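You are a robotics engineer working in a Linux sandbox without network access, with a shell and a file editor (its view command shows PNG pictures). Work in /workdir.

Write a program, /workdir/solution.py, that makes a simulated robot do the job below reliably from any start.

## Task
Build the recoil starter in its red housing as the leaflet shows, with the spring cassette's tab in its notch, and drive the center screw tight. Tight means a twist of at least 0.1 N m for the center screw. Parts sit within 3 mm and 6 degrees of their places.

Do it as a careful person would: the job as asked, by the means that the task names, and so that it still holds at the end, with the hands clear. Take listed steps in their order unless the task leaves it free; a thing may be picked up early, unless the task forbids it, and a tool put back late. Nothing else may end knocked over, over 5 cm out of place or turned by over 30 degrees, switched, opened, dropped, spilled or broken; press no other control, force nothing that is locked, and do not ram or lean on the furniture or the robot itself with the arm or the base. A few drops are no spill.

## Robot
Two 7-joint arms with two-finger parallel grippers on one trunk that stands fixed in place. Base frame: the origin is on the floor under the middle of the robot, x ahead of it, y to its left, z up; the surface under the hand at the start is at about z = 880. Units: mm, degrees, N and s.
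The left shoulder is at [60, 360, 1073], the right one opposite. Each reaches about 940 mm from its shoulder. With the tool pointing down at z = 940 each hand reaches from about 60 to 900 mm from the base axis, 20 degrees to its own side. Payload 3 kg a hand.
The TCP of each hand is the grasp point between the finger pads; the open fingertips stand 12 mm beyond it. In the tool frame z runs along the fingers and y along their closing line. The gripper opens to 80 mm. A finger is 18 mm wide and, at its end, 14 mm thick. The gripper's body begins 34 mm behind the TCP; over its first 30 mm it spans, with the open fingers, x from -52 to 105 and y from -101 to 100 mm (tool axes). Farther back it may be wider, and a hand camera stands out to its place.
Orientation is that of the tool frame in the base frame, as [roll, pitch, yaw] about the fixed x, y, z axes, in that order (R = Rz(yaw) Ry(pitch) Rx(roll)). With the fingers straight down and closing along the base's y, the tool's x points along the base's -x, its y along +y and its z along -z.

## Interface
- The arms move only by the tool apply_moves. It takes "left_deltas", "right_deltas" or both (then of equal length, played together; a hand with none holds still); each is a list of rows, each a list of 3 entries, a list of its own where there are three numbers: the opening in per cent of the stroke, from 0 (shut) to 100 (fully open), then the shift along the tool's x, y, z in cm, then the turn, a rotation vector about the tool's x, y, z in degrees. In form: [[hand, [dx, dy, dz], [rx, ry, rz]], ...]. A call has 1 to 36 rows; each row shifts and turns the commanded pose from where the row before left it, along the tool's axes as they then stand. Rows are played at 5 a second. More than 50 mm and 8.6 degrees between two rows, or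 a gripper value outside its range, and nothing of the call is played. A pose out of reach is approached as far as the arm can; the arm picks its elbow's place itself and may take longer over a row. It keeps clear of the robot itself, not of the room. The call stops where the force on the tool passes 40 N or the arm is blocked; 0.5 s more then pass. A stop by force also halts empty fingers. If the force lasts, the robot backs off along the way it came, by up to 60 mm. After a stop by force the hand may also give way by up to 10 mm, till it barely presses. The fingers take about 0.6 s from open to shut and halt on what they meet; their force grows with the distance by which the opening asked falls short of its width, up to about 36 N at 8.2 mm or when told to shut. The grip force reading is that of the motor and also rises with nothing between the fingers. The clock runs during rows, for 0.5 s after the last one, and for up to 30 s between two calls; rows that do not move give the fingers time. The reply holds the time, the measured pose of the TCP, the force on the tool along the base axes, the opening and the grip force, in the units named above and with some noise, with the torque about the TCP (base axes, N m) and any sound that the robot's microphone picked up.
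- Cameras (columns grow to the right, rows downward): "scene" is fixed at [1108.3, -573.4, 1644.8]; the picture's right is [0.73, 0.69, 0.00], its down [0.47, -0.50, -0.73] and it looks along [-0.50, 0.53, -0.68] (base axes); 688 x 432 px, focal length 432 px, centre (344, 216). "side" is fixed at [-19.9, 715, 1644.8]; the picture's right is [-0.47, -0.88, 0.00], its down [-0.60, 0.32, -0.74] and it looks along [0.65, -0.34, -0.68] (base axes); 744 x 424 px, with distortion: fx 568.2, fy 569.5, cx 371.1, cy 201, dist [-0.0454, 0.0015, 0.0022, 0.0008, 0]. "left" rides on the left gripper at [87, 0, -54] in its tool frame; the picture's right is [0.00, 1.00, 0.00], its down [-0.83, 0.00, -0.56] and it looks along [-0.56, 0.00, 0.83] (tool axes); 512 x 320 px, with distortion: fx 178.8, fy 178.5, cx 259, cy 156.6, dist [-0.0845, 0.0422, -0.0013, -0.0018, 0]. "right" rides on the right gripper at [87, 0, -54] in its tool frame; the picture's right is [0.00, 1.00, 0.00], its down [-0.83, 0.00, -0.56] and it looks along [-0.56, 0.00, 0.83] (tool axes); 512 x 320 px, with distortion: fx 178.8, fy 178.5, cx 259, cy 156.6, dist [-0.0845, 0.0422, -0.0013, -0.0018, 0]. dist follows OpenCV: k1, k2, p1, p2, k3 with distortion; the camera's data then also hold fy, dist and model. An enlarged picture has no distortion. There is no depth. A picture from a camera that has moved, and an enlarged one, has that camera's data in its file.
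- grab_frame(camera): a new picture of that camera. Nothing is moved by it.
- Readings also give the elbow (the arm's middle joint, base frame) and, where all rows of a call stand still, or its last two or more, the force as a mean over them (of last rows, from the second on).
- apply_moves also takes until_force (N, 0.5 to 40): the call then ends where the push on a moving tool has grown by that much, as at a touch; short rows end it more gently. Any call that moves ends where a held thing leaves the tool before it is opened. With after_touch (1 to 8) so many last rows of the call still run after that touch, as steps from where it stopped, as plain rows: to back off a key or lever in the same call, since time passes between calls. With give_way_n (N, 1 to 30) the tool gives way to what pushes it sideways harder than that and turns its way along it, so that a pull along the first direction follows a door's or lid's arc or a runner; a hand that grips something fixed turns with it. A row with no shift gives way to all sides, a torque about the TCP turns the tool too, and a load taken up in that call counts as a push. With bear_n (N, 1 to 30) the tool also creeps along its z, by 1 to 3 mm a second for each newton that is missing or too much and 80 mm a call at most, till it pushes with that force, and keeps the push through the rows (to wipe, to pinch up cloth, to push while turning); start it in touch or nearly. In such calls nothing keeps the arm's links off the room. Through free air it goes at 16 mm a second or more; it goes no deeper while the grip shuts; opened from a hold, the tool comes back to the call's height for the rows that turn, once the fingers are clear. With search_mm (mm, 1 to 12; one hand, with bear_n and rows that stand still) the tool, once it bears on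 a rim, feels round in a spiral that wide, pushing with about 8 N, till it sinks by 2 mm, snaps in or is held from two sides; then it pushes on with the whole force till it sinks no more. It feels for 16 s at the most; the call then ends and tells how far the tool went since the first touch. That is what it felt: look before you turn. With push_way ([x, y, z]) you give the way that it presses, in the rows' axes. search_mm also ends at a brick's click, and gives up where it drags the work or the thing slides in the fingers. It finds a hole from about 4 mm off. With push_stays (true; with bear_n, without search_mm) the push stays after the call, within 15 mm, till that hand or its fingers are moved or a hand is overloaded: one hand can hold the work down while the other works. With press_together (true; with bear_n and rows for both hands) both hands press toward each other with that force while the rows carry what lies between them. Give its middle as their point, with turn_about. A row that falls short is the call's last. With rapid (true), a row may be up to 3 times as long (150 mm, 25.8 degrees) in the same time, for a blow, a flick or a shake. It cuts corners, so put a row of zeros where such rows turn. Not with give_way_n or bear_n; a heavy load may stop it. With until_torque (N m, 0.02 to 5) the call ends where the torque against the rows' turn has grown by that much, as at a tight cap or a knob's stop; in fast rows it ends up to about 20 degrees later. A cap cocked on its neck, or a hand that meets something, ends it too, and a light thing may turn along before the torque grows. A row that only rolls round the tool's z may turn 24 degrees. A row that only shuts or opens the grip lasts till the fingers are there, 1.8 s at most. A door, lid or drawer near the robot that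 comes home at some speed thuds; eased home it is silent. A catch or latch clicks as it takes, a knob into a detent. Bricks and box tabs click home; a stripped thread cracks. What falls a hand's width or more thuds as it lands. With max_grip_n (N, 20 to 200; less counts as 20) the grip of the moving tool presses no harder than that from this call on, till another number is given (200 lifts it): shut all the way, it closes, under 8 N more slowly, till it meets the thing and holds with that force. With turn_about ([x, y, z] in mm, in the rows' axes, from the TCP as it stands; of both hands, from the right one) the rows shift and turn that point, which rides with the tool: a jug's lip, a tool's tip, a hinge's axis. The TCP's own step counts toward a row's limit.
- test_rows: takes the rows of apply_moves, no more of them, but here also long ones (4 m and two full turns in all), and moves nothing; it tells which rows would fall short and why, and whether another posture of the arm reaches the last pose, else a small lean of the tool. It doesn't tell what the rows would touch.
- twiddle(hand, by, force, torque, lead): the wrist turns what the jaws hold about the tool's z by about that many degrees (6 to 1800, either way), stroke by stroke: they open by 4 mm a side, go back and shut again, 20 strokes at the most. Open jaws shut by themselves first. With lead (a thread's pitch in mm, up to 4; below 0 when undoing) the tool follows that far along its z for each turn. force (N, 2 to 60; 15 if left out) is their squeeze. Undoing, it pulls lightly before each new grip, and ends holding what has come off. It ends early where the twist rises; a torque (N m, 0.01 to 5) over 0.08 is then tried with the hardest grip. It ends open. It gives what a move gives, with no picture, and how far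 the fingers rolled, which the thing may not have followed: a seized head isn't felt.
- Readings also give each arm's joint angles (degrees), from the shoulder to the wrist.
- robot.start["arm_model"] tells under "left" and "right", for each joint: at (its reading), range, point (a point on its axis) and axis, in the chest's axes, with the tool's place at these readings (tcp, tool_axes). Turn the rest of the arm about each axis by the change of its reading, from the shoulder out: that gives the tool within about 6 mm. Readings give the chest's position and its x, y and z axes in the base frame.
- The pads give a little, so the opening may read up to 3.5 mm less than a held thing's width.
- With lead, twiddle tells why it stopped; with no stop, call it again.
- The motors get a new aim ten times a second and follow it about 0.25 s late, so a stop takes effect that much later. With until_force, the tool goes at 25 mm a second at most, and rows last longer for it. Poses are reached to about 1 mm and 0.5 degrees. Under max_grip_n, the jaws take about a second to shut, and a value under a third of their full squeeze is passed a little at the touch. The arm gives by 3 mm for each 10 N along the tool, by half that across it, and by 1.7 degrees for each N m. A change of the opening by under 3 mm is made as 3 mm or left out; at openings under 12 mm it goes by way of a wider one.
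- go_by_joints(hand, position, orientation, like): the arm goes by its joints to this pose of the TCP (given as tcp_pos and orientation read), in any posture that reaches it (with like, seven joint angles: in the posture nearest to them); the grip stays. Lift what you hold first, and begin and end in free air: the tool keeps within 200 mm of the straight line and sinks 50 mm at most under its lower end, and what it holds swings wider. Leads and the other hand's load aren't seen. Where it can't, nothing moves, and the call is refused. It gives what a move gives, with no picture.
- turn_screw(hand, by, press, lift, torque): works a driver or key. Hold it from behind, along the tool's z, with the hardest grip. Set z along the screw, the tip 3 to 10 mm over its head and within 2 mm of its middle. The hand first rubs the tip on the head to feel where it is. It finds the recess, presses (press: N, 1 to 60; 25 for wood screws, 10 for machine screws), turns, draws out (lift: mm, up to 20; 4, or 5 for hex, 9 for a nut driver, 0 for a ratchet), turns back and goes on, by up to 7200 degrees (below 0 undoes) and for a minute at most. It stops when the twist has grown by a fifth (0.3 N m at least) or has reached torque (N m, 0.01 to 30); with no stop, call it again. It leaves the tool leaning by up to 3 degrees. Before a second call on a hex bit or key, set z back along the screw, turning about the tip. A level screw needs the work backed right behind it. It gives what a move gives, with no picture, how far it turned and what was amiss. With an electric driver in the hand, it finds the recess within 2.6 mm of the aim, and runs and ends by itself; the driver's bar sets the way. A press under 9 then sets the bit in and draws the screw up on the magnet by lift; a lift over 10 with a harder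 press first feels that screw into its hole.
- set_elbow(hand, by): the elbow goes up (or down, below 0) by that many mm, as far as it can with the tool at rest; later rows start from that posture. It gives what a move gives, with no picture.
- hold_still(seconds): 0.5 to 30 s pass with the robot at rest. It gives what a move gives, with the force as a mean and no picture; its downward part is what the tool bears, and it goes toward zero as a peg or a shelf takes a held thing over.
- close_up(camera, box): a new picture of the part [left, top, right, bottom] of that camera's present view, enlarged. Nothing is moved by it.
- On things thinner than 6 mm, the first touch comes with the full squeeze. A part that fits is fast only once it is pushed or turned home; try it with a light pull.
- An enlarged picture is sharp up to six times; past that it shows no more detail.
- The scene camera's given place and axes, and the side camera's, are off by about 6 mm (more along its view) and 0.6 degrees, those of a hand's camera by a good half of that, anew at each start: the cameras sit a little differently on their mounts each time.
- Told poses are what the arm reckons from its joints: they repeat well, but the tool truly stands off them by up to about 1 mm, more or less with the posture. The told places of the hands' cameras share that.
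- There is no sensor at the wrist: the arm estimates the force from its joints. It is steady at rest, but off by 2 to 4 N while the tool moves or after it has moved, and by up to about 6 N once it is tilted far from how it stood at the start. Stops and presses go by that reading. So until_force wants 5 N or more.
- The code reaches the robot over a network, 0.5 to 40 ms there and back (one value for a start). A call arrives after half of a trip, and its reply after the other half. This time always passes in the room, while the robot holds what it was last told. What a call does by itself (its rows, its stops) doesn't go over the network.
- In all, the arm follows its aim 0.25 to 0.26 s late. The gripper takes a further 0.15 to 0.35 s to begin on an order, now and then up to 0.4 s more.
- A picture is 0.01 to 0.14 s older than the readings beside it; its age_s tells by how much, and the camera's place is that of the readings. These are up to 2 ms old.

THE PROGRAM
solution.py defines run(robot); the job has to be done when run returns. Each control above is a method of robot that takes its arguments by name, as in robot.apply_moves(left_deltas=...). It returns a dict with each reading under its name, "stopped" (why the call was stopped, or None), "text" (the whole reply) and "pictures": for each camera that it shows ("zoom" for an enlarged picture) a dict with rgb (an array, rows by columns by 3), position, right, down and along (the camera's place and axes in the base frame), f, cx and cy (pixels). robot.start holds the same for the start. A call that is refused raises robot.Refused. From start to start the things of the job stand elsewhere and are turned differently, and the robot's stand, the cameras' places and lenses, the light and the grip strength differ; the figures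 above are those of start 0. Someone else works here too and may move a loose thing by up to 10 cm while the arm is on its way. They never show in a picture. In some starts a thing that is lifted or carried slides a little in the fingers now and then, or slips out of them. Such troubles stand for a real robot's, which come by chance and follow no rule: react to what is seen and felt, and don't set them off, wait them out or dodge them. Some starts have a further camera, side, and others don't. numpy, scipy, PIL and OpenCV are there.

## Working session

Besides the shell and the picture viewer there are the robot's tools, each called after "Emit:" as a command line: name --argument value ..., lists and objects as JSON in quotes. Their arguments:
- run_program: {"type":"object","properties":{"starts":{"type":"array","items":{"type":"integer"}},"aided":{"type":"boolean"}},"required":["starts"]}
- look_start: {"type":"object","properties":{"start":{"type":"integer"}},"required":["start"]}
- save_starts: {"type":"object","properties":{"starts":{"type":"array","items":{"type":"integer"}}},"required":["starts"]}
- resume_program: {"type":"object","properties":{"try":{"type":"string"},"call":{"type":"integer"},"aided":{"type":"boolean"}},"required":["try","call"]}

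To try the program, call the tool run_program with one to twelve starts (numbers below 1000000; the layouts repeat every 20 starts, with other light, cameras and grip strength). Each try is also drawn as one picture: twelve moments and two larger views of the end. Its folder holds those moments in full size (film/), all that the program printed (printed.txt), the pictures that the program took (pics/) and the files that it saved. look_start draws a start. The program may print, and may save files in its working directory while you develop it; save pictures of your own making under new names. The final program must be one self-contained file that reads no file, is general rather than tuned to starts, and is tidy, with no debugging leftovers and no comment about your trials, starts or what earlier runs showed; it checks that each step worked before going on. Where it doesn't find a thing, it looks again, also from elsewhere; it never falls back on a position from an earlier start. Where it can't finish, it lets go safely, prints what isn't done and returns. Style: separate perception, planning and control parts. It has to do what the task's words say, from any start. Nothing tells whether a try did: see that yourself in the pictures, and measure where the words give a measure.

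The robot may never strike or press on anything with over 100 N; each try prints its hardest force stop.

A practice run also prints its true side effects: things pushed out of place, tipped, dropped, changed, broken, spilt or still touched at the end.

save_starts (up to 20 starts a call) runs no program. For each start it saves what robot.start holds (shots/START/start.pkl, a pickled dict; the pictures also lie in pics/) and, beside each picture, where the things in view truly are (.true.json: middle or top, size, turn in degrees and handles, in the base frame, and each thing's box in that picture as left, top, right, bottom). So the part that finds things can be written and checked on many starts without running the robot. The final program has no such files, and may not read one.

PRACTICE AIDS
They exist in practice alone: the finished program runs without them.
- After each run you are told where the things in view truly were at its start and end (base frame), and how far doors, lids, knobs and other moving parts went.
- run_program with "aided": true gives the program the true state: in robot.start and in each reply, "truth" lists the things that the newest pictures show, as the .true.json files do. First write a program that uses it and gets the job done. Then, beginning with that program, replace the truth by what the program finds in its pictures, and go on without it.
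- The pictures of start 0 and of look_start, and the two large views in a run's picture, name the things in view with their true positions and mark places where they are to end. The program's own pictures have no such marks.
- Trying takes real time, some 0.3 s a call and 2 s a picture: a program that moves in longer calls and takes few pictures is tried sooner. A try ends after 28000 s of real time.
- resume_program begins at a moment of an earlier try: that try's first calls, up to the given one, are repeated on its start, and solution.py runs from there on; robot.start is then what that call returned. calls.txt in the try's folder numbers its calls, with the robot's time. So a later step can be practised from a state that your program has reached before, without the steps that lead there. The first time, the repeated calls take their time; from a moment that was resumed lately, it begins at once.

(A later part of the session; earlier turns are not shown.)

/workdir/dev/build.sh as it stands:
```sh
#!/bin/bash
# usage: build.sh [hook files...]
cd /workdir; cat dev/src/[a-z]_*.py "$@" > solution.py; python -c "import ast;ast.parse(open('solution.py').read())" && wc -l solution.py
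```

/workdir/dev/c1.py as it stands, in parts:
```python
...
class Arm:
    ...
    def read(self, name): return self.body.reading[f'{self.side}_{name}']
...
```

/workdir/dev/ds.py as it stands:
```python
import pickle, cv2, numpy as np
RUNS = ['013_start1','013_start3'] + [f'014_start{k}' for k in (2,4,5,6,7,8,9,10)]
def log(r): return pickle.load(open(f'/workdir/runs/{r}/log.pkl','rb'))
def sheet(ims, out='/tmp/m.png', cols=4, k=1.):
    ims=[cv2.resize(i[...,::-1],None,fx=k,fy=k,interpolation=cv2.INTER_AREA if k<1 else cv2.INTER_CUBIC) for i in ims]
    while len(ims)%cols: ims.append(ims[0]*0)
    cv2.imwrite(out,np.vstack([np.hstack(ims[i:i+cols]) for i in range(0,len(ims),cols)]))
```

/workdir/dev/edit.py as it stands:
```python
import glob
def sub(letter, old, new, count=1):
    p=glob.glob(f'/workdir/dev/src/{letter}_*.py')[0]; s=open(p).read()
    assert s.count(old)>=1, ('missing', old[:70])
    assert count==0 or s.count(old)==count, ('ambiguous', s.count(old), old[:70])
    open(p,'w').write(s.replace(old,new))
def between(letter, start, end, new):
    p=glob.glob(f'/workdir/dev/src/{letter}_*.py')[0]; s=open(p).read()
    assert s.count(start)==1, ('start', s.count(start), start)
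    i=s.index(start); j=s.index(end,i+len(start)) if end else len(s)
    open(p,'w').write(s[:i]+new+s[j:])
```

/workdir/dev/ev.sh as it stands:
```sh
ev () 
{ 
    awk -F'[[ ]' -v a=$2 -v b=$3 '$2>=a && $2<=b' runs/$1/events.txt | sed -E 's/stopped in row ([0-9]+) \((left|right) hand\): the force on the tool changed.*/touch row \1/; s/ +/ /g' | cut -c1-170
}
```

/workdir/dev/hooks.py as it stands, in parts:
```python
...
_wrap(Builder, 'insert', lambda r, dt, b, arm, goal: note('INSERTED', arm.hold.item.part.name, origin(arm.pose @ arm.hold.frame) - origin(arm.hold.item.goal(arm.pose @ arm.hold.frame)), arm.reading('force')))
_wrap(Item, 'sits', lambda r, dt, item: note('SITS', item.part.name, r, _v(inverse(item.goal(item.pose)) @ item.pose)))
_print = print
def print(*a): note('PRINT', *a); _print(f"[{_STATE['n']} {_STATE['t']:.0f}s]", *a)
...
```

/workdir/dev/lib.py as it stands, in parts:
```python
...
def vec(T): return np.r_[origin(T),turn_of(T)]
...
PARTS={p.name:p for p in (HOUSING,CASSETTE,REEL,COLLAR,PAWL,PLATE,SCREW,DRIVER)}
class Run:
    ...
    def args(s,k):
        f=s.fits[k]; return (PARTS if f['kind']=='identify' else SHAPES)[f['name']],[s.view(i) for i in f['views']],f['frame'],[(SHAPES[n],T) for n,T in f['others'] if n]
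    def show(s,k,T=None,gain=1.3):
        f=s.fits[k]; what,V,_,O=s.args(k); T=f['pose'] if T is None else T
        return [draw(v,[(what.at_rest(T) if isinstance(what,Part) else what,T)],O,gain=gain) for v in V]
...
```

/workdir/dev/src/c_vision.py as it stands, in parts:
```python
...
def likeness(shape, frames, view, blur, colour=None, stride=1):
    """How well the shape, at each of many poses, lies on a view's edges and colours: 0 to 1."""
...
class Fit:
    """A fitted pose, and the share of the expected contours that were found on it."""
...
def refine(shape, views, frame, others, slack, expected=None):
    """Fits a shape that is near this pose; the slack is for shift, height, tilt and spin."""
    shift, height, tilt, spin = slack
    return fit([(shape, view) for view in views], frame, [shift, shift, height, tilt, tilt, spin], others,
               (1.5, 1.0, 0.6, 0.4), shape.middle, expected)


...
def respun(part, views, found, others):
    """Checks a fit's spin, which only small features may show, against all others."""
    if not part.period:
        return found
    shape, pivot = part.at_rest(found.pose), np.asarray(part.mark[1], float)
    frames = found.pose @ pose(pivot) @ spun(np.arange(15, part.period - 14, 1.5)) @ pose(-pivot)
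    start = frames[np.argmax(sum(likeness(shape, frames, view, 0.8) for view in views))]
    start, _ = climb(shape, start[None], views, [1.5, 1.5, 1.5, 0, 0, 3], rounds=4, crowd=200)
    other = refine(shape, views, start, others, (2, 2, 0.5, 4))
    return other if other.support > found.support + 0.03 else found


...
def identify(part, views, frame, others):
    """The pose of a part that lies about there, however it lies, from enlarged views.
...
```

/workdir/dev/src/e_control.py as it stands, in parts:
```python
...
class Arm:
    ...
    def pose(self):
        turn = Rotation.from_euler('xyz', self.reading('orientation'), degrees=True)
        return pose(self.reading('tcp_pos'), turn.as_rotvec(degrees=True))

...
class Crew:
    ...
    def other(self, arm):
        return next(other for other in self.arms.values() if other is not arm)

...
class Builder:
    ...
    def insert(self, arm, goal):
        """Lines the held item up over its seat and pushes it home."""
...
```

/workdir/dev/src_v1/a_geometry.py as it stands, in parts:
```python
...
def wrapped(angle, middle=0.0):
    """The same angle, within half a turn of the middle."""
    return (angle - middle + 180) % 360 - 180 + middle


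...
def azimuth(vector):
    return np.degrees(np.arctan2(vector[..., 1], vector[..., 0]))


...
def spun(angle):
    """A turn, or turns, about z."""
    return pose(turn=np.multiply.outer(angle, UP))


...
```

```bash
cd /workdir && sed -i "s/_wrap(Item, 'sits', lambda r, dt, item: note(/_wrap(Item, 'sits', lambda r, dt, item: item.base and note(/" dev/hooks.py; . dev/ev.sh; ev 019_start20 60 152 | grep -v Traceback | head -48
```

```text
[63 89s] #24 track friction collar identify sup 0.83 [838.1, -210.8, 888.3, -0.1, 0.1, -14.9] d [ 0.1 0.1 -0.2 -0.1 0. -0. ] 0.1s
[63 89s] #25 track friction collar identify sup 0.85 [837.9, -210.9, 888.7, -0.0, 0.1, -14.9] d [-0.1 0.1 0.1 0. 0.1 0. ] 0.1s
[63 89s] #26 identify friction collar examine sup 0.84 [838.0, -210.9, 888.6, -0.0, 0.0, -0.0] d [-6.6 -1.1 8.5 -0. 0.1 4.9] 0.9s
[63 89s] guess center screw 3 [([764.0, 242.0, 893.0], 0, 0.66), ([812.0, 46.0, 895.0], 0, 0.63), ([921.0, 394.0, 892.0], 0, 0.61)] 0.7s
[63 89s] guess center screw 4 [([773.0, -272.0, 881.0], 0, 0.65), ([762.0, -40.0, 936.0], 0, 0.6), ([692.0, -338.0, 888.0], 80, 0.36)] 0.7s
[68 98s] #27 track center screw* identify sup 0.38 [769.6, 245.0, 882.7, 0.0, -0.0, 8.7] d [ 0. -0. -0. 0. -0. 0.] 0.0s
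[68 98s] #28 track center screw* identify sup 0.45 [769.9, 244.8, 882.9, 0.0, -0.0, 8.7] d [ 0.2 -0.1 0.2 0. 0. 0. ] 0.0s
[68 98s] #29 identify center screw examine sup 0.42 [769.6, 245.0, 882.7, 0.0, -0.0, -0.0] d [ 5.9 3. -10.8 0. -0. -5.6] 0.9s
[73 106s] #30 track center screw* identify sup 0.95 [768.3, -270.5, 892.8, -0.1, 0.0, -19.4] d [-0.1 -0.1 0.2 -0. 0. -0. ] 0.0s
[73 106s] #31 track center screw* identify sup 0.95 [767.7, -270.4, 892.4, 0.0, 0.0, -19.4] d [-0.7 0.1 -0.2 0. 0. -0. ] 0.0s
[73 106s] #32 identify center screw examine sup 0.95 [768.4, -270.5, 892.6, -0.0, 0.0, -0.0] d [-4.3 1.6 12.1 -0. 0. 21. ] 0.9s
[73 106s] DONE find the kit
[78 115s] #33 track spring cassette identify sup 0.73 [788.5, 271.3, 888.7, -0.1, 0.1, 70.6] d [ 0.2 0.1 0. -0. -0.1 -0.1] 0.1s
[78 115s] #34 track spring cassette identify sup 0.69 [788.2, 271.3, 888.5, -0.1, -0.0, 70.6] d [-0.1 0.1 -0.2 0.1 -0.2 -0. ] 0.1s
[78 115s] #35 identify spring cassette examine sup 0.71 [788.3, 271.2, 888.7, -0.1, 0.2, 70.7] d [-0.2 -0.6 0.3 -0.2 0.2 16.1] 0.8s
[78 115s] plan spring cassette ('left', [-0.8, 0.2, 17.5, 22.8, 173.5, -1.0], 10.4, 'twist', np.float64(64.0), np.float64(14.0)) 2.3s
[81 121s] #36 track spring cassette close_on sup 0.71 [788.2, 271.6, 888.5, -0.2, 0.4, 71.3] d [-0.1 0.4 -0.2 -0.2 0.1 0.6] 0.1s
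[82 122s] settled [-0.2 0. -0.4] [-0.1 0.2 0.1]
[85 128s] grip 54.9
[90 134s] #37 track spring cassette measure_held sup 0.76 [768.4, -19.0, 947.8, -0.3, -0.4, 0.3] d [-0.3 0.3 0.6 -0.2 -0.5 0.2] 0.2s
[90 134s] #38 track housing refit_base sup 0.93 [768.0, -20.1, 888.7, 0.0, 0.0, 0.1] d [-0.4 0.9 0. 0. 0. 0.1] 0.4s
[96 140s] settled [-0.4 -0. 0.2] [ 0.2 0.2 -0.1]
[97 148s] ! apply_moves ["touch row 36
[98 148s] INSERTED spring cassette [0.2 0.1 2.2] [1.2, -1.2, 1.2]
[105 159s] #39 track housing align sup 0.93 [769.2, -21.8, 888.5, -0.3, 0.0, 0.2] d [ 1.2 -1.7 -0.2 -0.4 -0. 0.2] 0.4s
[108 162s] #40 track housing align sup 0.94 [768.3, -20.8, 889.3, -0.1, 0.1, 0.1] d [ 0.3 -0.7 0.6 -0.1 0.1 0. ] 0.4s
[108 162s] #41 track spring cassette inspect sup 0.84 [767.6, -19.6, 895.9, 1.2, 3.0, -15.3] d [ -0.6 0.5 0.1 1.1 2.9 -15.3] 0.3s
[108 162s] SITS spring cassette False [-0.4, 0.5, 2.3, 1.2, 3.0, -15.4]
[108 162s] PRINT Trying again: the spring cassette does not sit in its place.
[112 166s] #42 track spring cassette identify sup 0.76 [768.4, -20.5, 895.4, 0.7, 3.3, -15.3] d [ 0.1 0.2 -0.1 0.1 -0. 0.1] 0.1s
[112 166s] #43 track spring cassette identify sup 0.75 [768.1, -20.8, 895.5, 0.5, 3.5, -15.6] d [-0.2 -0.1 -0. -0.1 0.2 -0.2] 0.1s
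[112 166s] #44 identify spring cassette examine sup 0.73 [768.3, -20.7, 895.6, 0.6, 3.3, -15.4] d [ 0.6 -1.1 -0.4 -0.6 0.3 -0.1] 0.7s
[112 166s] plan spring cassette ('right', [-0.8, -0.2, 17.5, -22.8, 173.5, 1.0], 9.9, 'twist', np.float64(26.0), np.float64(11.0)) 4.9s
[115 174s] #45 track spring cassette close_on sup 0.82 [767.4, -20.3, 896.3, 0.8, 4.2, -15.7] d [-0.9 0.4 0.8 0.3 0.9 -0.3] 0.1s
[119 178s] settled [-0.2 -0.1 -0.2] [ 0.2 0.1 -0. ]
[122 184s] grip 53.4
[127 188s] #46 track spring cassette measure_held sup 0.82 [769.5, -19.3, 947.6, -0.8, -0.1, 0.7] d [ 0.1 0.3 -0.2 -0.8 -0. 0.7] 0.2s
[127 188s] #47 track housing refit_base sup 0.94 [768.4, -20.5, 888.9, -0.1, 0.0, -0.0] d [ 0.4 -0.4 0.2 -0.1 0. -0.1] 0.4s
[130 191s] settled [ 0.2 -0.1 -0. ] [-0. 0.2 0.2]
[131 194s] ! apply_moves ["touch row 12
[134 195s] #48 track spring cassette measure_held sup 0.80 [768.0, -19.8, 947.9, -0.5, 0.6, -0.2] d [ 0.2 0.3 -0.2 -0.2 0.8 0.1] 0.2s
[134 195s] #49 track housing refit_base sup 0.94 [768.5, -20.3, 888.6, -0.1, 0.1, -0.0] d [ 0. 0.2 -0.2 -0.1 0.1 -0. ] 0.3s
[140 201s] settled [0.3 0. 0.3] [ 0.1 -0.2 -0.2]
[141 209s] ! apply_moves ["touch row 36
[142 210s] INSERTED spring cassette [0.1 0.3 0.4] [-1.1, 0.6, 1.9]
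[148 215s] #50 track housing align sup 0.93 [769.3, -21.1, 888.8, -0.2, 0.1, -0.1] d [ 0.8 -0.9 0.1 -0.1 -0. -0.1] 0.4s
[151 218s] #51 track housing align sup 0.93 [768.2, -20.0, 889.3, -0.1, 0.1, 0.0] d [-0.3 0.3 0.7 0. -0. 0.1] 0.4s
[151 218s] #52 track spring cassette inspect sup 0.81 [768.7, -20.3, 893.8, 0.2, -0.8, -0.3] d [ 0.1 -0.4 -0.2 0. -1. -0.5] 0.4s
```

```bash
cd /workdir && cat > /tmp/t4.py <<'E'
exec(open('/workdir/dev/lib.py').read())
R=Run('019_start20'); part,V,fr,O=R.args(35); T=R.fits[35]['pose']
for a in range(-24,9,4):
    F=T@spun(a); f=refine(part.shape,V,F,O,(2,2,.5,4))
    print(a,np.round([likeness(part.shape,F[None],v,.8)[0] for v in V],3),round(f.support,3),vec(f.pose))
sheet(R.show(35)+R.show(35,T@spun(-16)),cols=2,k=1.3)
E
OMP_NUM_THREADS=1 python /tmp/t4.py
```

```text
-24 [0.44 0.67] 0.692 [788.31 271.17 888.67  -0.25   0.27  46.34]
-20 [0.45 0.68] 0.666 [788.27 271.2  888.68  -0.17   0.4   50.84]
-16 [0.53 0.73] 0.706 [788.49 271.38 888.22   0.05  -0.48  54.38]
-12 [0.45 0.66] 0.676 [788.28 271.16 888.66  -0.21   0.46  58.19]
-8 [0.44 0.65] 0.656 [788.25 271.16 888.78  -0.18   0.37  63.07]
-4 [0.44 0.63] 0.668 [788.26 271.15 888.68  -0.19   0.43  67.27]
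0 [0.48 0.67] 0.689 [788.32 271.21 888.65  -0.12   0.33  70.58]
4 [0.46 0.62] 0.669 [788.26 271.19 888.7   -0.13   0.31  74.1 ]
8 [0.46 0.63] 0.681 [788.24 271.17 888.71  -0.11   0.39  77.92]
```

View /tmp/m.png

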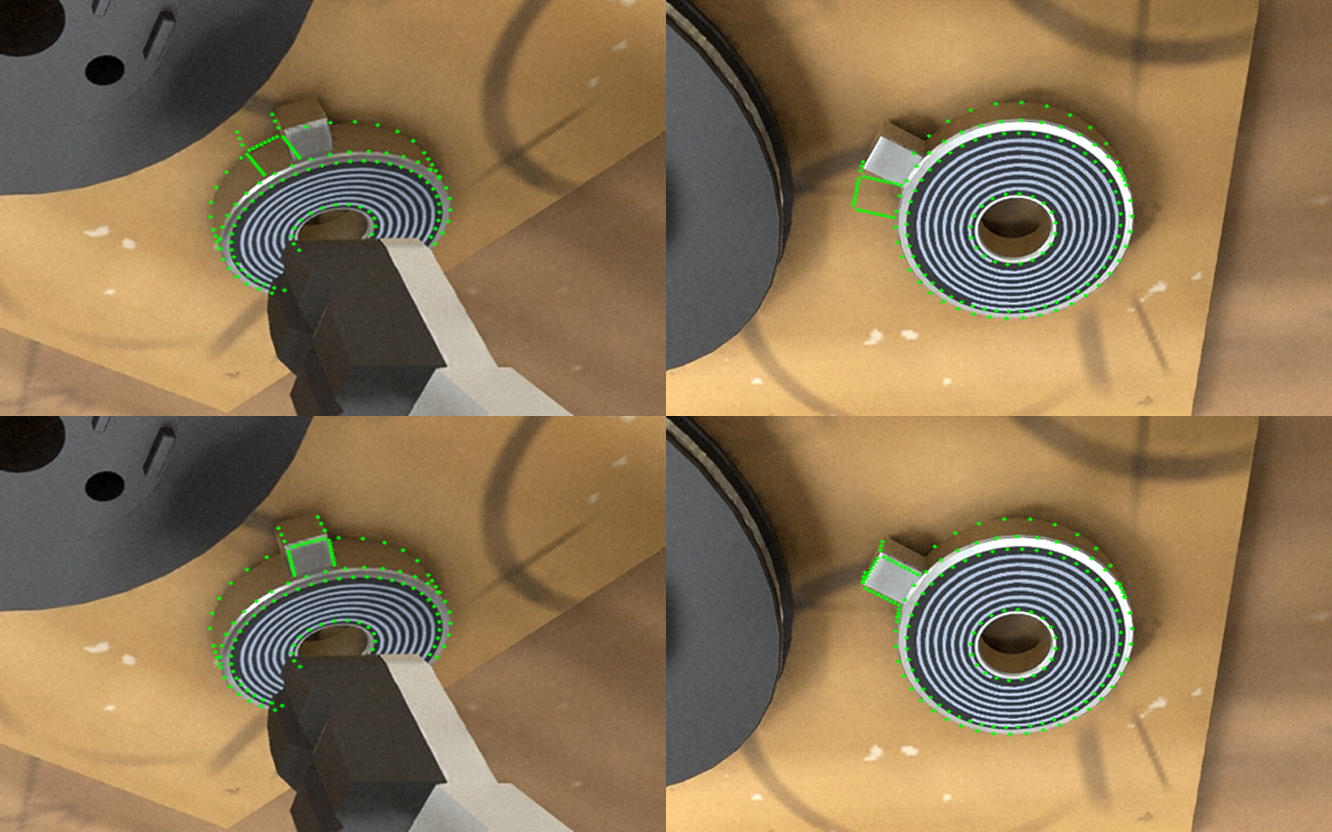

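```bash
cd /workdir && cat > /tmp/ed.py <<'E'
import sys; sys.path.insert(0,'/workdir/dev')
from edit import *
sub('c','''    return other if other.support > found.support + 0.03 else found
''','''    gain = np.mean([np.diff(likeness(shape, np.stack([found.pose, other.pose]), view, 0.8)) for view in views])
    return other if other.support + gain > found.support + 0.03 else found
''')
sub('c','np.arange(15, part.period - 14, 1.5)','np.arange(9, part.period - 8, 1.5)')
E
python /tmp/ed.py; cat > /tmp/t4.py <<'E'
import sys; half=int(sys.argv[1])
exec(open('/workdir/dev/lib.py').read())
names=[os.path.basename(p) for p in sorted(glob.glob('runs/01[6-9]_*'))][half::2]
for name in names:
    R=Run(name); out=[]
    for k,f in enumerate(R.fits):
        if f['support']<.55: continue
        if f['kind']=='identify' and f['name'] in('spring cassette','rope reel','pawl'):
            part,V,fr,O=R.args(k); r=identify(part,V,fr,O)
        elif f['caller']=='inspect' and f['name'].rstrip('*') in('spring cassette','rope reel','pawl'):
            _,V,fr,O=R.args(k); part=PARTS[f['name'].rstrip('*')]; r=respun(part,V,Fit(f['pose'],f['support']),O)
        else: continue
        d=wrapped(azimuth(r.pose[:3,0])-azimuth(f['pose'][:3,0])); d=(d+part.period/2)%part.period-part.period/2
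        out.append(f"{f['name'][-5:]} {azimuth(r.pose[:3,0]):.0f}"+(f' CHANGED#{k} {d:.0f}' if abs(d)>3 else ''))
    print(name,'; '.join(out),flush=True)
E
(OMP_NUM_THREADS=1 python /tmp/t4.py 0 > /tmp/o1 2>&1 &  OMP_NUM_THREADS=1 python /tmp/t4.py 1 > /tmp/o2 2>&1; wait; cat /tmp/o1 /tmp/o2)
```

```text
Traceback (most recent call last):
  File "/tmp/t4.py", line 5, in <module>
    R=Run(name); out=[]
  File "<string>", line 36, in __init__
FileNotFoundError: [Errno 2] No such file or directory: 'runs/016_start0/log.pkl'
017_start11  reel -160; sette 54; pawl -0; pawl -0; pawl 129; pawl 114 CHANGED#21 -157
018_start13  reel -159; sette 54; pawl -0; pawl -0; sette 54; sette 1;  reel -160;  reel -180; pawl -0; pawl* 179; pawl -0; pawl* -2
018_start15  reel -159; sette 55; pawl -0; pawl -0; sette 55; sette 55; sette 1;  reel 21;  reel -0; pawl -0; pawl* -2; pawl -0; pawl* 179
018_start17  reel -159; sette 54; pawl -0; pawl -0; sette 55; sette 0;  reel -160;  reel 0; pawl -0; pawl* -0; pawl -0; pawl* -180
019_start20  reel -159; sette 55; pawl -0; pawl -0; sette 54 CHANGED#35 -16; sette -15; sette -15; sette -0
```

```bash
cd /workdir && sed -i "s/runs\/01\[6-9\]_/runs\/01[7-9]_/; s/half::2/half::2/" /tmp/t4.py; OMP_NUM_THREADS=1 python /tmp/t4.py 1; sed "s/{DROPS}/{'pawl', 'center screw'}/" dev/drops.py > /tmp/x.py; dev/build.sh dev/hooks.py /tmp/x.py
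```

```text
017_start12  reel -160; sette 55; pawl -0; pawl -0; pawl 131 CHANGED#15 -7; pawl -108 CHANGED#18 152
018_start14  reel -160; sette 55; pawl -0; pawl -0; sette 54; sette -0;  reel -160;  reel 1; pawl -0; pawl* -2; pawl -0; pawl* 179
018_start16  reel -159; sette 54; pawl -0; pawl 0; sette 55; sette -0;  reel 21;  reel -0; pawl -0; pawl* -180; pawl -1; pawl* -4
018_start18  reel 21; sette 54; pawl -0; pawl -0; sette 55; sette 61; sette 52; sette 2;  reel -160;  reel 179; pawl -0; pawl* 176; pawl 0; pawl* -2
019_start21  reel -160; sette 55; pawl -0; pawl -0; sette 55; sette 0
1937 solution.py
```

Emit:
run_program --starts '[22,23]' --aided true

```text
start 22: the program ran to its end; ended at 457 s after 302 calls; force stops 0; side effects: none; picture: runs/020_start22/film.png
truly, at the start (base frame, mm): spring cassette middle [785.0, 268.0, 894.0], turned -35.0 degrees; rope reel middle [768.0, 162.0, 902.0], turned -70.0 degrees; starter pawl middle [772.0, -172.0, 902.0], turned -90.0 degrees; starter pawl middle [772.0, -220.0, 902.0], turned -90.0 degrees; friction collar middle [838.0, -210.0, 894.0], turned -90.0 degrees; friction plate middle [840.0, -300.0, 894.0], turned -90.0 degrees; center screw middle [768.0, -270.0, 902.0], turned -90.0 degrees; cross screwdriver middle [694.0, -248.0, 904.0], turned -90.0 degrees; starter job board middle [768.0, -20.0, 903.0], turned -90.0 degrees; starter housing middle [777.0, -1.0, 915.0], turned -90.0 degrees
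truly, at the end (base frame, mm): spring cassette middle [763.0, -20.0, 899.0], turned -90.0 degrees; rope reel middle [768.0, -20.0, 917.0], turned -90.0 degrees; starter pawl middle [792.0, -135.0, 893.0], turned -39.0 degrees; starter pawl middle [772.0, -220.0, 902.0], turned -90.0 degrees; friction collar middle [767.0, -20.0, 932.0], turned -85.0 degrees; friction plate middle [840.0, -300.0, 894.0], turned -90.0 degrees; center screw middle [768.0, -270.0, 902.0], turned -90.0 degrees; cross screwdriver middle [694.0, -248.0, 904.0], turned -90.0 degrees; starter leaflet middle [719.0, 631.0, 1013.0], turned -70.0 degrees; maple block middle [770.0, -590.0, 915.0], turned 100.0 degrees; starter job board middle [768.0, -20.0, 903.0], turned -90.0 degrees; starter housing middle [777.0, -1.0, 915.0], turned -90.0 degrees
truly, parts that move: measuring drawer slides from 0 (shut) to 352 (open) mm: 0 at the start, 0 to 0 on the way, 0 at the end; spanners drawer slides from 0 (shut) to 352 (open) mm: 0 at the start, 0 to 0 on the way, 0 at the end; tire inflator pressure dial turns from 0 (shut) to 120 (open) degrees: 0 at the start, 0 to 0 on the way, 0 at the end; tire inflator start button slides from 0 (shut) to 4 (open) mm: -0 at the start, -0 to -0 on the way, -0 at the end; locks drawer slides from 0 (shut) to 352 (open) mm: 0 at the start, 0 to 0 on the way, 0 at the end
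[153 228s] Trying again: the friction collar is no longer where it was.
[229 327s] Trying again: the fingers did not get a hold on the pawl.
[240 347s] Trying again: the fingers did not get a hold on the pawl.
[254 369s] Trying again: the fingers did not get a hold on the pawl.
[270 398s] Trying again: the fingers did not get a hold on the pawl.
[286 424s] Trying again: the fingers did not get a hold on the pawl.
[300 451s] Trying again: the fingers did not get a hold on the pawl.
[300 451s] STOPPED too many attempts went wrong

start 23: the program ran to its end; ended at 604 s after 424 calls; force stops 0; side effects: none; picture: runs/020_start23/film.png
truly, at the start (base frame, mm): spring cassette middle [785.0, 268.0, 894.0], turned -35.0 degrees; rope reel middle [768.0, 162.0, 902.0], turned -70.0 degrees; starter pawl middle [772.0, -172.0, 902.0], turned -90.0 degrees; starter pawl middle [772.0, -220.0, 902.0], turned -90.0 degrees; friction collar middle [838.0, -210.0, 894.0], turned -90.0 degrees; friction plate middle [840.0, -300.0, 894.0], turned -90.0 degrees; center screw middle [768.0, -270.0, 902.0], turned -90.0 degrees; cross screwdriver middle [694.0, -248.0, 904.0], turned -90.0 degrees; maple block middle [770.0, -590.0, 915.0], turned 100.0 degrees; starter housing middle [777.0, -1.0, 915.0], turned -90.0 degrees; starter job board middle [768.0, -20.0, 903.0], turned -90.0 degrees
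truly, at the end (base frame, mm): spring cassette middle [763.0, -20.0, 899.0], turned -90.0 degrees; rope reel middle [768.0, -19.0, 917.0], turned -91.0 degrees; starter pawl middle [770.0, -38.0, 927.0], turned -89.0 degrees; starter pawl middle [780.0, -140.0, 902.0], turned -23.0 degrees; friction collar middle [769.0, -19.0, 932.0], turned -120.0 degrees; friction plate middle [839.0, -300.0, 894.0], turned -90.0 degrees; center screw middle [767.0, -270.0, 902.0], turned -90.0 degrees; cross screwdriver middle [693.0, -248.0, 904.0], turned -90.0 degrees; starter leaflet middle [636.0, 622.0, 1013.0], turned -59.0 degrees; maple block middle [770.0, -590.0, 915.0], turned 100.0 degrees; starter job board middle [768.0, -20.0, 903.0], turned -90.0 degrees; starter housing middle [777.0, 0.0, 915.0], turned -90.0 degrees
truly, parts that move: measuring drawer slides from 0 (shut) to 352 (open) mm: 0 at the start, 0 to 0 on the way, 0 at the end; spanners drawer slides from 0 (shut) to 352 (open) mm: 0 at the start, 0 to 0 on the way, 0 at the end; tire inflator pressure dial turns from 0 (shut) to 120 (open) degrees: 0 at the start, 0 to 0 on the way, 0 at the end; tire inflator start button slides from 0 (shut) to 4 (open) mm: -0 at the start, -0 to -0 on the way, -0 at the end; locks drawer slides from 0 (shut) to 352 (open) mm: 0 at the start, 0 to 0 on the way, 0 at the end
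[115 166s] Trying again: the spring cassette does not sit in its place.
[423 603s] STOPPED the pawl is nowhere to be seen
```

```bash
cd /workdir; . dev/ev.sh; ev 020_start22 205 302 | grep -v "track.*identify" | cut -c1-260 | head -50; grep -n "RELAY\|DROPPED" runs/020_start22/events.txt | cut -c1-420
```

```text
[207 295s] grip 28.8
[212 300s] DROPPED pawl [ 790.3 -148.8 970.7] [('starter pawl', [792.0, -135.0, 893.0], -39.0, 90), ('starter pawl', [772.0, -220.0, 902.0], -90.0, 0)]
[214 303s] guess pawl 59 [([786.0, -128.0, 889.0], 90, 0.57), ([1010.0, -141.0, 882.0], 0, 0.55), ([827.0, -318.0, 883.0], 0, 0.42)] 0.9s
[218 307s] #70 identify pawl examine sup 0.89 [784.7, -128.9, 892.8, -84.9, 33.4, -28.9] d [-1.5 -0.6 3.9 2. 2.3 -0.8] 1.4s
[218 307s] plan pawl None 2.4s
[218 307s] RELAY pawl ('right', 7, [-0.0, -9.5, -10.5, -69.3, 69.3, 69.3], 'cost', 22.4, 'goal', [543.4, 0.1, 979.8, -37.6, 0.0, 1.7], 'twist', np.float64(-75.0), 'ONWARD
[221 318s] #71 track pawl close_on sup 0.95 [784.8, -128.9, 892.8, -84.8, 33.1, -29.0] d [ 0.1 -0. -0. 0.1 -0.3 0. ] 0.1s
[227 324s] settled [ 0.1 0.3 -0.2] [-0. -0.1 0. ]
[228 326s] ! apply_moves ["touch row 5
[229 327s] PRINT Trying again: the fingers did not get a hold on the pawl.
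[234 331s] #74 identify pawl examine sup 0.91 [784.7, -128.9, 892.5, -84.3, 33.0, -28.2] d [-0.1 -0.1 -0.3 0.8 -0.1 0.6] 1.5s
[234 331s] plan pawl None 2.8s
[234 331s] RELAY pawl ('right', 7, [-0.0, -9.5, -10.5, -69.3, 69.3, 69.3], 'cost', 29.0, 'goal', [543.4, 0.1, 979.8, -37.6, 0.0, 1.7], 'twist', np.float64(-75.0), 'ONWARD
[237 343s] #75 track pawl close_on sup 0.97 [784.8, -128.9, 893.1, -84.3, 33.0, -28.6] d [ 0.1 0. 0.6 -0.2 -0.2 -0.2] 0.1s
[238 344s] settled [-0.1 -0.1 -0.4] [-0.1 -0. 0. ]
[239 346s] ! apply_moves ["touch row 5
[240 347s] PRINT Trying again: the fingers did not get a hold on the pawl.
[245 351s] #78 identify pawl examine sup 0.91 [784.7, -128.8, 892.5, -85.0, 33.3, -29.4] d [ 0. 0.1 -0. -1. -0.2 -0.8] 1.4s
[245 351s] plan pawl None 2.6s
[245 351s] RELAY pawl ('right', 9.1, [12.4, -9.4, 4.5, 10.7, 122.0, 122.0], 'cost', 23.9, 'goal', [543.4, 0.1, 978.5, -32.7, 0.0, 8.9], 'twist', np.float64(11.0), 'ONWARD
[248 362s] #79 track pawl close_on sup 0.93 [784.6, -128.7, 893.3, -85.0, 33.3, -28.4] d [-0.1 0.1 0.8 0.3 0.5 0.6] 0.1s
[252 366s] settled [ 0.1 -0. -0.1] [-0.1 0. -0.2]
[253 368s] ! apply_moves ["touch row 5
[254 369s] PRINT Trying again: the fingers did not get a hold on the pawl.
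[259 375s] #82 identify pawl examine sup 0.93 [784.7, -128.9, 892.9, -85.1, 33.0, -29.2] d [-0. -0.1 0.4 -0. -0.1 0.3] 1.4s
[259 375s] plan pawl None 2.7s
[259 375s] RELAY pawl ('right', 9.1, [12.4, -9.4, 4.5, -89.8, 7.9, -7.9], 'cost', 25.6, 'goal', [543.4, 0.1, 1000.1, -29.6, 29.1, 17.2], 'twist', np.float64(-145.0), 'ONW
[262 389s] #83 track pawl close_on sup 0.88 [785.1, -129.5, 893.5, -85.0, 33.1, -28.5] d [ 0.4 -0.6 0.5 0.3 0.4 0.4] 0.1s
[268 395s] settled [ 0.5 -0.3 -0.1] [ 0.1 0.2 -0.1]
[269 397s] ! apply_moves ["touch row 6
[270 398s] PRINT Trying again: the fingers did not get a hold on the pawl.
[275 404s] #86 identify pawl examine sup 0.92 [784.5, -129.0, 892.9, -85.0, 33.2, -28.8] d [-0.1 -0.1 -0. 0.3 0.3 0.2] 1.5s
[275 404s] plan pawl None 2.7s
[275 404s] RELAY pawl ('right', 9.1, [12.4, -9.4, 4.5, 10.7, 122.0, 122.0], 'cost', 28.4, 'goal', [543.4, 0.1, 978.5, -32.7, 0.0, 8.9], 'twist', np.float64(11.0), 'ONWARD
[278 416s] #87 track pawl close_on sup 0.95 [784.3, -128.8, 892.9, -85.0, 33.2, -28.3] d [-0.2 0.2 -0. 0.2 0.3 0.3] 0.1s
[284 422s] settled [0.1 0.4 0. ] [ 0. -0. -0.1]
[285 423s] ! apply_moves ["touch row 5
[286 424s] PRINT Trying again: the fingers did not get a hold on the pawl.
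[291 430s] #90 identify pawl examine sup 0.92 [785.0, -128.9, 892.5, -85.1, 33.1, -29.7] d [ 0.4 0. -0.4 -0.4 -0.6 -0.5] 1.6s
[291 430s] plan pawl None 2.7s
[291 430s] RELAY pawl ('right', 9.1, [12.4, -9.4, 4.5, -89.8, 7.9, -7.9], 'cost', 32.5, 'goal', [543.4, 0.1, 1000.1, -29.6, 29.1, 17.2], 'twist', np.float64(-145.0), 'ONW
[294 444s] #91 track pawl close_on sup 0.95 [784.3, -128.9, 892.5, -84.8, 34.0, -27.2] d [-0.6 0. -0. 1.1 1.9 0.9] 0.1s
[298 448s] settled [0.2 0.1 0.1] [ 0.1 -0.1 -0. ]
[299 450s] ! apply_moves ["touch row 5
[300 451s] PRINT Trying again: the fingers did not get a hold on the pawl.
[300 451s] PRINT STOPPED too many attempts went wrong
118:[212 300s] DROPPED pawl [ 790.3 -148.8  970.7] [('starter pawl', [792.0, -135.0, 893.0], -39.0, 90), ('starter pawl', [772.0, -220.0, 902.0], -90.0, 0)]
124:[218 307s] RELAY pawl ('right', 7, [-0.0, -9.5, -10.5, -69.3, 69.3, 69.3], 'cost', 22.4, 'goal', [543.4, 0.1, 979.8, -37.6, 0.0, 1.7], 'twist', np.float64(-75.0), 'ONWARD', ('left', 30, [10.6, -0.1, 14.7, 129.9, 109.0, -17.1], 'cost', 0.0, 'goal', [760.6, -39.1, 926.1, 0.2, -0.1, 0.2], 'twist', np.float64(-73.0))) 4.0s
133:[234 331s] RELAY pawl ('right', 7, [-0.0, -9.5, -10.5, -69.3, 69.3, 69.3], 'cost', 29.0, 'goal', [543.4, 0.1, 979.8, -37.6, 0.0, 1.7], 'twist', np.float64(-75.0), 'ONWARD', ('left', 30, [10.6, -0.1, 14.7, 129.9, 109.0, -17.1], 'cost', 0.0, 'goal', [760.6, -39.1, 926.1, 0.2, -0.1, 0.2], 'twist', np.float64(-73.0))) 4.4s
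142:[245 351s] RELAY pawl ('right', 9.1, [12.4, -9.4, 4.5, 10.7, 122.0, 122.0], 'cost', 23.9, 'goal', [543.4, 0.1, 978.5, -32.7, 0.0, 8.9], 'twist', np.float64(11.0), 'ONWARD', ('left', 30, [10.3, -1.4, 15.5, 123.9, 103.9, -27.5], 'cost', 0.0, 'goal', [760.6, -39.1, 926.1, 0.2, -0.1, 0.2], 'twist', np.float64(-76.0))) 4.1s
151:[259 375s] RELAY pawl ('right', 9.1, [12.4, -9.4, 4.5, -89.8, 7.9, -7.9], 'cost', 25.6, 'goal', [543.4, 0.1, 1000.1, -29.6, 29.1, 17.2], 'twist', np.float64(-145.0), 'ONWARD', ('left', 30, [10.3, -1.4, 15.5, 123.9, 103.9, -27.5], 'cost', 0.0, 'goal', [760.6, -39.1, 926.1, 0.2, -0.1, 0.2], 'twist', np.float64(-76.0))) 4.2s
160:[275 404s] RELAY pawl ('right', 9.1, [12.4, -9.4, 4.5, 10.7, 122.0, 122.0], 'cost', 28.4, 'goal', [543.4, 0.1, 978.5, -32.7, 0.0, 8.9], 'twist', np.float64(11.0), 'ONWARD', ('left', 30, [10.3, -1.4, 15.5, 123.9, 103.9, -27.5], 'cost', 0.0, 'goal', [760.6, -39.1, 926.1, 0.2, -0.1, 0.2], 'twist', np.float64(-76.0))) 4.3s
169:[291 430s] RELAY pawl ('right', 9.1, [12.4, -9.4, 4.5, -89.8, 7.9, -7.9], 'cost', 32.5, 'goal', [543.4, 0.1, 1000.1, -29.6, 29.1, 17.2], 'twist', np.float64(-145.0), 'ONWARD', ('left', 30, [10.3, -1.4, 15.5, 123.9, 103.9, -27.5], 'cost', 0.0, 'goal', [760.6, -39.1, 926.1, 0.2, -0.1, 0.2], 'twist', np.float64(-76.0))) 4.4s
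```

```bash
cd /workdir && . dev/ev.sh; ev 020_start23 80 116 | grep -v "track.*identify"; echo; grep  "RELAY\|DROPPED\|PASSED\|NUDGE\|REMOVAL" runs/020_start23/events.txt | cut -c1-420; ev 020_start23 235 425 | grep -v "track.*identify" | head -60
```

```text
[80 113s] #38 identify spring cassette examine sup 0.75 [787.4, 272.0, 889.0, -0.0, 0.0, 54.8] d [-0.6 -0.8 0.9 -0.1 0.1 0.1] 0.7s
[80 113s] plan spring cassette ('left', [-0.4, 0.7, 17.5, 87.8, 152.1, -3.8], 10.3, 'twist', np.float64(2.0), np.float64(-32.0)) 2.3s
[83 119s] #39 track spring cassette close_on sup 0.78 [787.7, 272.4, 888.6, -0.0, 0.6, 54.0] d [ 0.3 0.4 -0.4 -0.3 0.5 -0.7] 0.1s
[89 124s] settled [ 0.2 -0.3 0.3] [ 0.3 0.1 -0.2]
[92 130s] grip 55.2
[97 137s] #40 track spring cassette measure_held sup 0.84 [769.9, -18.9, 950.3, -0.8, -0.6, -2.2] d [ 0.3 -0.6 0.6 -0.7 -0.7 -2.6] 0.2s
[97 137s] #41 track housing refit_base sup 0.94 [768.4, -19.9, 888.8, 0.0, 0.0, 0.1] d [-0.1 -1. -0.9 0. 0. -0. ] 0.3s
[103 144s] settled [ 0. -0.3 0.4] [-0. -0.2 -0.1]
[104 151s] ! apply_moves ["touch row 36
[105 152s] INSERTED spring cassette [ 0.3 -0.7 2.8] [0.5, 0.5, 1.7]
[112 164s] #42 track housing align sup 0.88 [768.5, -18.7, 889.3, 0.1, -0.1, 0.0] d [ 0.1 1.2 0.5 0. -0.1 -0.1] 0.4s
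[115 166s] #43 track housing align sup 0.90 [769.0, -19.8, 889.1, 0.1, -0.1, 0.1] d [ 0.6 0.1 0.3 0.1 -0.1 0. ] 0.5s
[115 166s] #44 track spring cassette inspect sup 0.83 [767.6, -19.7, 896.1, -0.2, 3.1, 4.1] d [-1.1 0.9 -0.5 -0.1 3.2 4.1] 0.3s
[115 166s] SITS spring cassette False [-0.8, 0.2, 2.4, -0.3, 3.1, 4.0]
[115 166s] PRINT Trying again: the spring cassette does not sit in its place.

[266 372s] DROPPED pawl [ 774.2 -123.8  971.6] [('starter pawl', [777.0, -115.0, 893.0], -20.0, 90), ('starter pawl', [772.0, -220.0, 902.0], -90.0, 0)]
[272 379s] RELAY pawl ('right', 7, [-0.0, -8.0, -10.5, -69.3, 69.3, 69.3], 'cost', 20.1, 'goal', [544.3, 0.1, 981.8, -37.6, 0.0, 1.7], 'twist', np.float64(-75.0), 'ONWARD', ('left', 30, [10.6, -0.1, 14.7, 129.9, 109.0, -17.1], 'cost', 0.0, 'goal', [761.4, -38.9, 927.3, 0.6, -0.5, 0.7], 'twist', np.float64(-73.0))) 4.3s
[301 428s] PASSED left 28.8
[346 491s] DROPPED pawl [ 779.7 -143.3  970.3] [('starter pawl', [770.0, -38.0, 927.0], -89.0, 0), ('starter pawl', [780.0, -140.0, 902.0], -23.0, 54)]
[235 332s] #73 track friction collar measure_held sup 0.80 [769.0, -19.4, 950.3, -3.5, 0.4, -29.6] d [ 0.4 -0.3 2.6 -3.1 1.2 0. ] 0.2s
[235 332s] #74 track housing refit_base sup 0.88 [769.3, -19.8, 889.3, -0.1, -0.2, 0.1] d [ 0.3 -0.8 0.5 -0.1 -0.2 -0.1] 0.4s
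[236 333s] settled [-0.1 0. -0.1] [0.3 0.1 0.1]
[238 338s] INSERTED friction collar [-0.1 -0.3 1.2] [-0.8, 0.6, 2.8]
[244 344s] #75 track housing align sup 0.79 [769.0, -17.7, 888.8, 0.1, -0.1, 0.3] d [-0.3 2.1 -0.5 0.2 0.1 0.2] 0.5s
[247 346s] #76 track housing align sup 0.82 [769.7, -19.0, 889.0, 0.1, -0.2, 0.1] d [ 0.4 0.8 -0.3 0.2 -0. -0.1] 0.5s
[247 346s] #77 track friction collar inspect sup 0.76 [769.1, -20.1, 927.2, 0.0, -0.0, -29.5] d [-0. 0. -1.3 -0.1 0. -0. ] 0.3s
[247 346s] SITS friction collar True [0.0, -0.3, -0.0, 0.0, 0.1, -0.0]
[247 346s] DONE fit the friction collar
[251 352s] #80 identify pawl examine sup 0.99 [761.5, -170.8, 903.9, 0.2, -0.2, -0.2] d [-0.9 0.1 1.5 0.2 -0.1 0. ] 1.4s
[251 352s] plan pawl ('right', [10.2, -2.1, 13.5, 115.7, -137.9, -0.0], 5.1, 'twist', np.float64(-65.0), np.float64(-57.0)) 2.1s
[254 359s] #81 track pawl* close_on sup 0.96 [762.0, -170.4, 902.2, 0.4, -0.2, -0.2] d [ 0.4 0.4 -1.7 0.2 -0.1 0. ] 0.1s
[258 363s] settled [-0.1 -0. -0.5] [-0.3 0.1 -0.3]
[261 368s] grip 28.8
[266 372s] DROPPED pawl [ 774.2 -123.8 971.6] [('starter pawl', [777.0, -115.0, 893.0], -20.0, 90), ('starter pawl', [772.0, -220.0, 902.0], -90.0, 0)]
[268 375s] guess pawl 72 [([786.0, -117.0, 898.0], 0, 0.51), ([949.0, -152.0, 896.0], 0, 0.48), ([932.0, -92.0, 894.0], 0, 0.41)] 0.9s
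[272 379s] #84 identify pawl examine sup 0.93 [767.9, -111.7, 895.5, -88.5, 18.2, -14.0] d [ -18.5 5.5 -2.5 -48.8 -115. -124.8] 1.4s
[272 379s] plan pawl None 2.7s
[272 379s] RELAY pawl ('right', 7, [-0.0, -8.0, -10.5, -69.3, 69.3, 69.3], 'cost', 20.1, 'goal', [544.3, 0.1, 981.8, -37.6, 0.0, 1.7], 'twist', np.float64(-75.0), 'ONWARD
[275 392s] #85 track pawl close_on sup 0.97 [767.2, -111.3, 893.5, -87.4, 18.4, -13.7] d [-0.7 0.4 -1.9 1.1 0.2 -0. ] 0.1s
[277 394s] settled [-0. 0. 0.] [ 0.1 -0.2 -0.3]
[280 399s] grip 5.6
[285 406s] #86 track pawl measure_held sup 0.75 [543.1, 1.1, 983.3, -37.7, 0.4, 1.5] d [-1.3 -0.1 0.3 -0.3 0.1 -0.2] 0.1s
[289 413s] #87 track pawl close_on sup 0.97 [543.9, -0.4, 983.9, -37.0, 0.5, 1.1] d [ 0.8 -1.5 0.6 0.7 -0.1 -0.4] 0.1s
[295 418s] settled [-0.4 -0.1 -0.2] [ 0. 0.1 -0.1]
[298 423s] grip 28.8
[301 428s] PASSED left 28.8
[307 436s] #88 track pawl measure_held sup 0.95 [761.2, -38.9, 942.2, 0.4, -0.5, 0.2] d [-0.1 0.7 0.1 -0.4 0.3 -0.3] 0.2s
[307 436s] #89 track rope reel refit_base sup 0.81 [767.8, -20.2, 903.5, -0.0, 0.2, -0.0] d [-1.8 -0.5 -1.3 -0. 0.2 -0.7] 0.2s
[313 442s] settled [-0.4 0.4 0.3] [ 0.1 -0.1 0.1]
[315 446s] INSERTED pawl [-0.2 0.6 0.3] [0.6, -1.0, 3.1]
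[322 457s] #90 track housing align sup 0.79 [769.4, -17.9, 889.2, 0.1, -0.3, -0.2] d [ 1.8 2.5 1.3 0.1 -0.2 -0.3] 0.5s
[325 459s] #91 track housing align sup 0.78 [768.9, -19.3, 888.9, -0.5, 0.5, -0.4] d [ 1.3 1. 1. -0.5 0.7 -0.5] 0.4s
[325 459s] #92 track rope reel refit_base sup 0.61 [767.7, -20.3, 903.3, 0.2, -0.8, -0.1] d [-0.1 -0.1 -0.2 0.2 -0.8 -0.1] 0.4s
[325 459s] #93 track pawl* inspect sup 0.87 [759.1, -39.2, 925.7, 0.5, -0.9, 1.1] d [-0.3 -0.6 -0.6 0.5 -1. 1. ] 0.2s
[325 459s] SITS rope reel True [0.3, 0.1, 0.6, 0.3, -0.7, -0.2]
[325 459s] SITS pawl True [-0.1, 0.1, -0.1, 0.4, -0.1, 1.2]
[325 459s] DONE fit the pawl
[329 465s] #96 identify pawl examine sup 0.97 [762.6, -218.9, 903.0, 0.0, -0.0, -0.1] d [ 0.1 0.3 -0.2 0. -0. 0.1] 1.4s
[329 465s] plan pawl ('right', [10.2, -2.1, 13.5, 137.9, 115.7, 0.0], 5.6, 'twist', np.float64(111.0), np.float64(-53.0)) 2.2s
[332 472s] #97 track pawl* close_on sup 0.97 [761.2, -220.6, 902.5, -0.3, 0.0, -0.2] d [-1.4 -1.6 -0.5 -0.3 0.1 -0.1] 0.1s
[338 478s] settled [-0.5 0.1 0.5] [ 0.1 -0.2 0.1]
[341 482s] grip 28.6
[346 491s] DROPPED pawl [ 779.7 -143.3 970.3] [('starter pawl', [770.0, -38.0, 927.0], -89.0, 0), ('starter pawl', [780.0, -140.0, 902.0], -23.0, 54)]
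[348 493s] guess pawl 87 [([971.0, -143.0, 902.0], 0, 0.51), ([787.0, -129.0, 880.0], 0, 0.42), ([933.0, -97.0, 895.0], 0, 0.41)] 1.0s
[352 497s] #100 identify pawl examine sup 0.17 [791.5, -140.7, 886.6, 30.6, -52.7, 118.7] d [ 4. -11.9 6.2 16.6 61.6 -130.1] 1.5s
[356 502s] #103 identify pawl examine sup 0.25 [819.3, -287.6, 890.4, -0.0, 0.0, 37.3] d [-20.6 -14.2 -8.4 0. 0. 162.3] 1.4s
[358 506s] guess pawl 92 [([822.0, -272.0, 902.0], 0, 0.44), ([817.0, -283.0, 913.0], 0, 0.42), ([785.0, -132.0, 889.0], 0, 0.35)] 0.6s
[362 511s] #106 identify pawl examine sup 0.13 [839.2, -281.2, 886.1, 12.5, -56.7, -133.4] d [ 16.8 -9.4 -16. -30. -34.3 -33.5] 1.4s
[366 516s] #109 identify pawl examine sup 0.33 [816.9, -288.2, 890.6, -0.0, -0.0, 37.8] d [ -0. -5.5 -22.7 -0. 0. 150.1] 1.5s
[370 521s] #112 identify pawl examine sup 0.08 [788.3, -127.8, 885.4, -36.8, -6.3, -116.6] d [ 3.5 4.6 -3.3 -34.3 2.9 -88.4] 1.4s
[372 525s] guess pawl 99 [([788.0, -134.0, 876.0], 0, 0.44), ([1010.0, -105.0, 888.0], 0, 0.42), ([939.0, -149.0, 900.0], 0, 0.41)] 1.0s
[376 530s] #115 identify pawl examine sup 0.21 [787.8, -122.1, 854.8, 0.0, 0.0, 52.9] d [ 0.3 11.5 -20.9 0. 0. 0.8] 1.6s
[380 535s] #118 identify pawl examine sup 0.02 [834.2, -307.8, 870.3, 112.5, -5.6, -58.0] d [ -0.2 14.9 -13.1 -47.5 -115.5 88. ] 1.5s
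[384 541s] #121 identify pawl examine sup 0.21 [821.1, -300.6, 884.5, -16.3, -24.5, 75.4] d [ -12.1 -23. -1.7 37.2 -5. -151.3] 1.6s
[387 548s] guess pawl 106 [([792.0, -159.0, 891.0], 0, 0.54), ([822.0, -274.0, 897.0], 0, 0.5), ([938.0, 50.0, 892.0], 0, 0.48)] 0.7s
[392 557s] #124 identify pawl examine sup 0.11 [788.1, -135.6, 888.1, 39.0, 17.1, -55.4] d [ -3.7 23.7 -2.7 14.6 55.4 -151.7] 1.5s
[396 562s] #127 identify pawl examine sup 0.25 [816.0, -290.3, 896.2, 0.1, -0.0, 38.4] d [ -5.6 -16.7 -0.8 0.1 -0. 43. ] 1.4s
[398 566s] guess pawl 111 [([821.0, -307.0, 900.0], 0, 0.37), ([792.0, -132.0, 889.0], 90, 0.36), ([679.0, -247.0, 902.0], 0, 0.23)] 0.5s
[402 571s] #130 identify pawl examine sup 0.13 [832.7, -294.2, 893.6, -76.8, 86.9, -12.4] d [ 11.8 12.5 -6. -125. 17.2 -61.4] 1.4s
```

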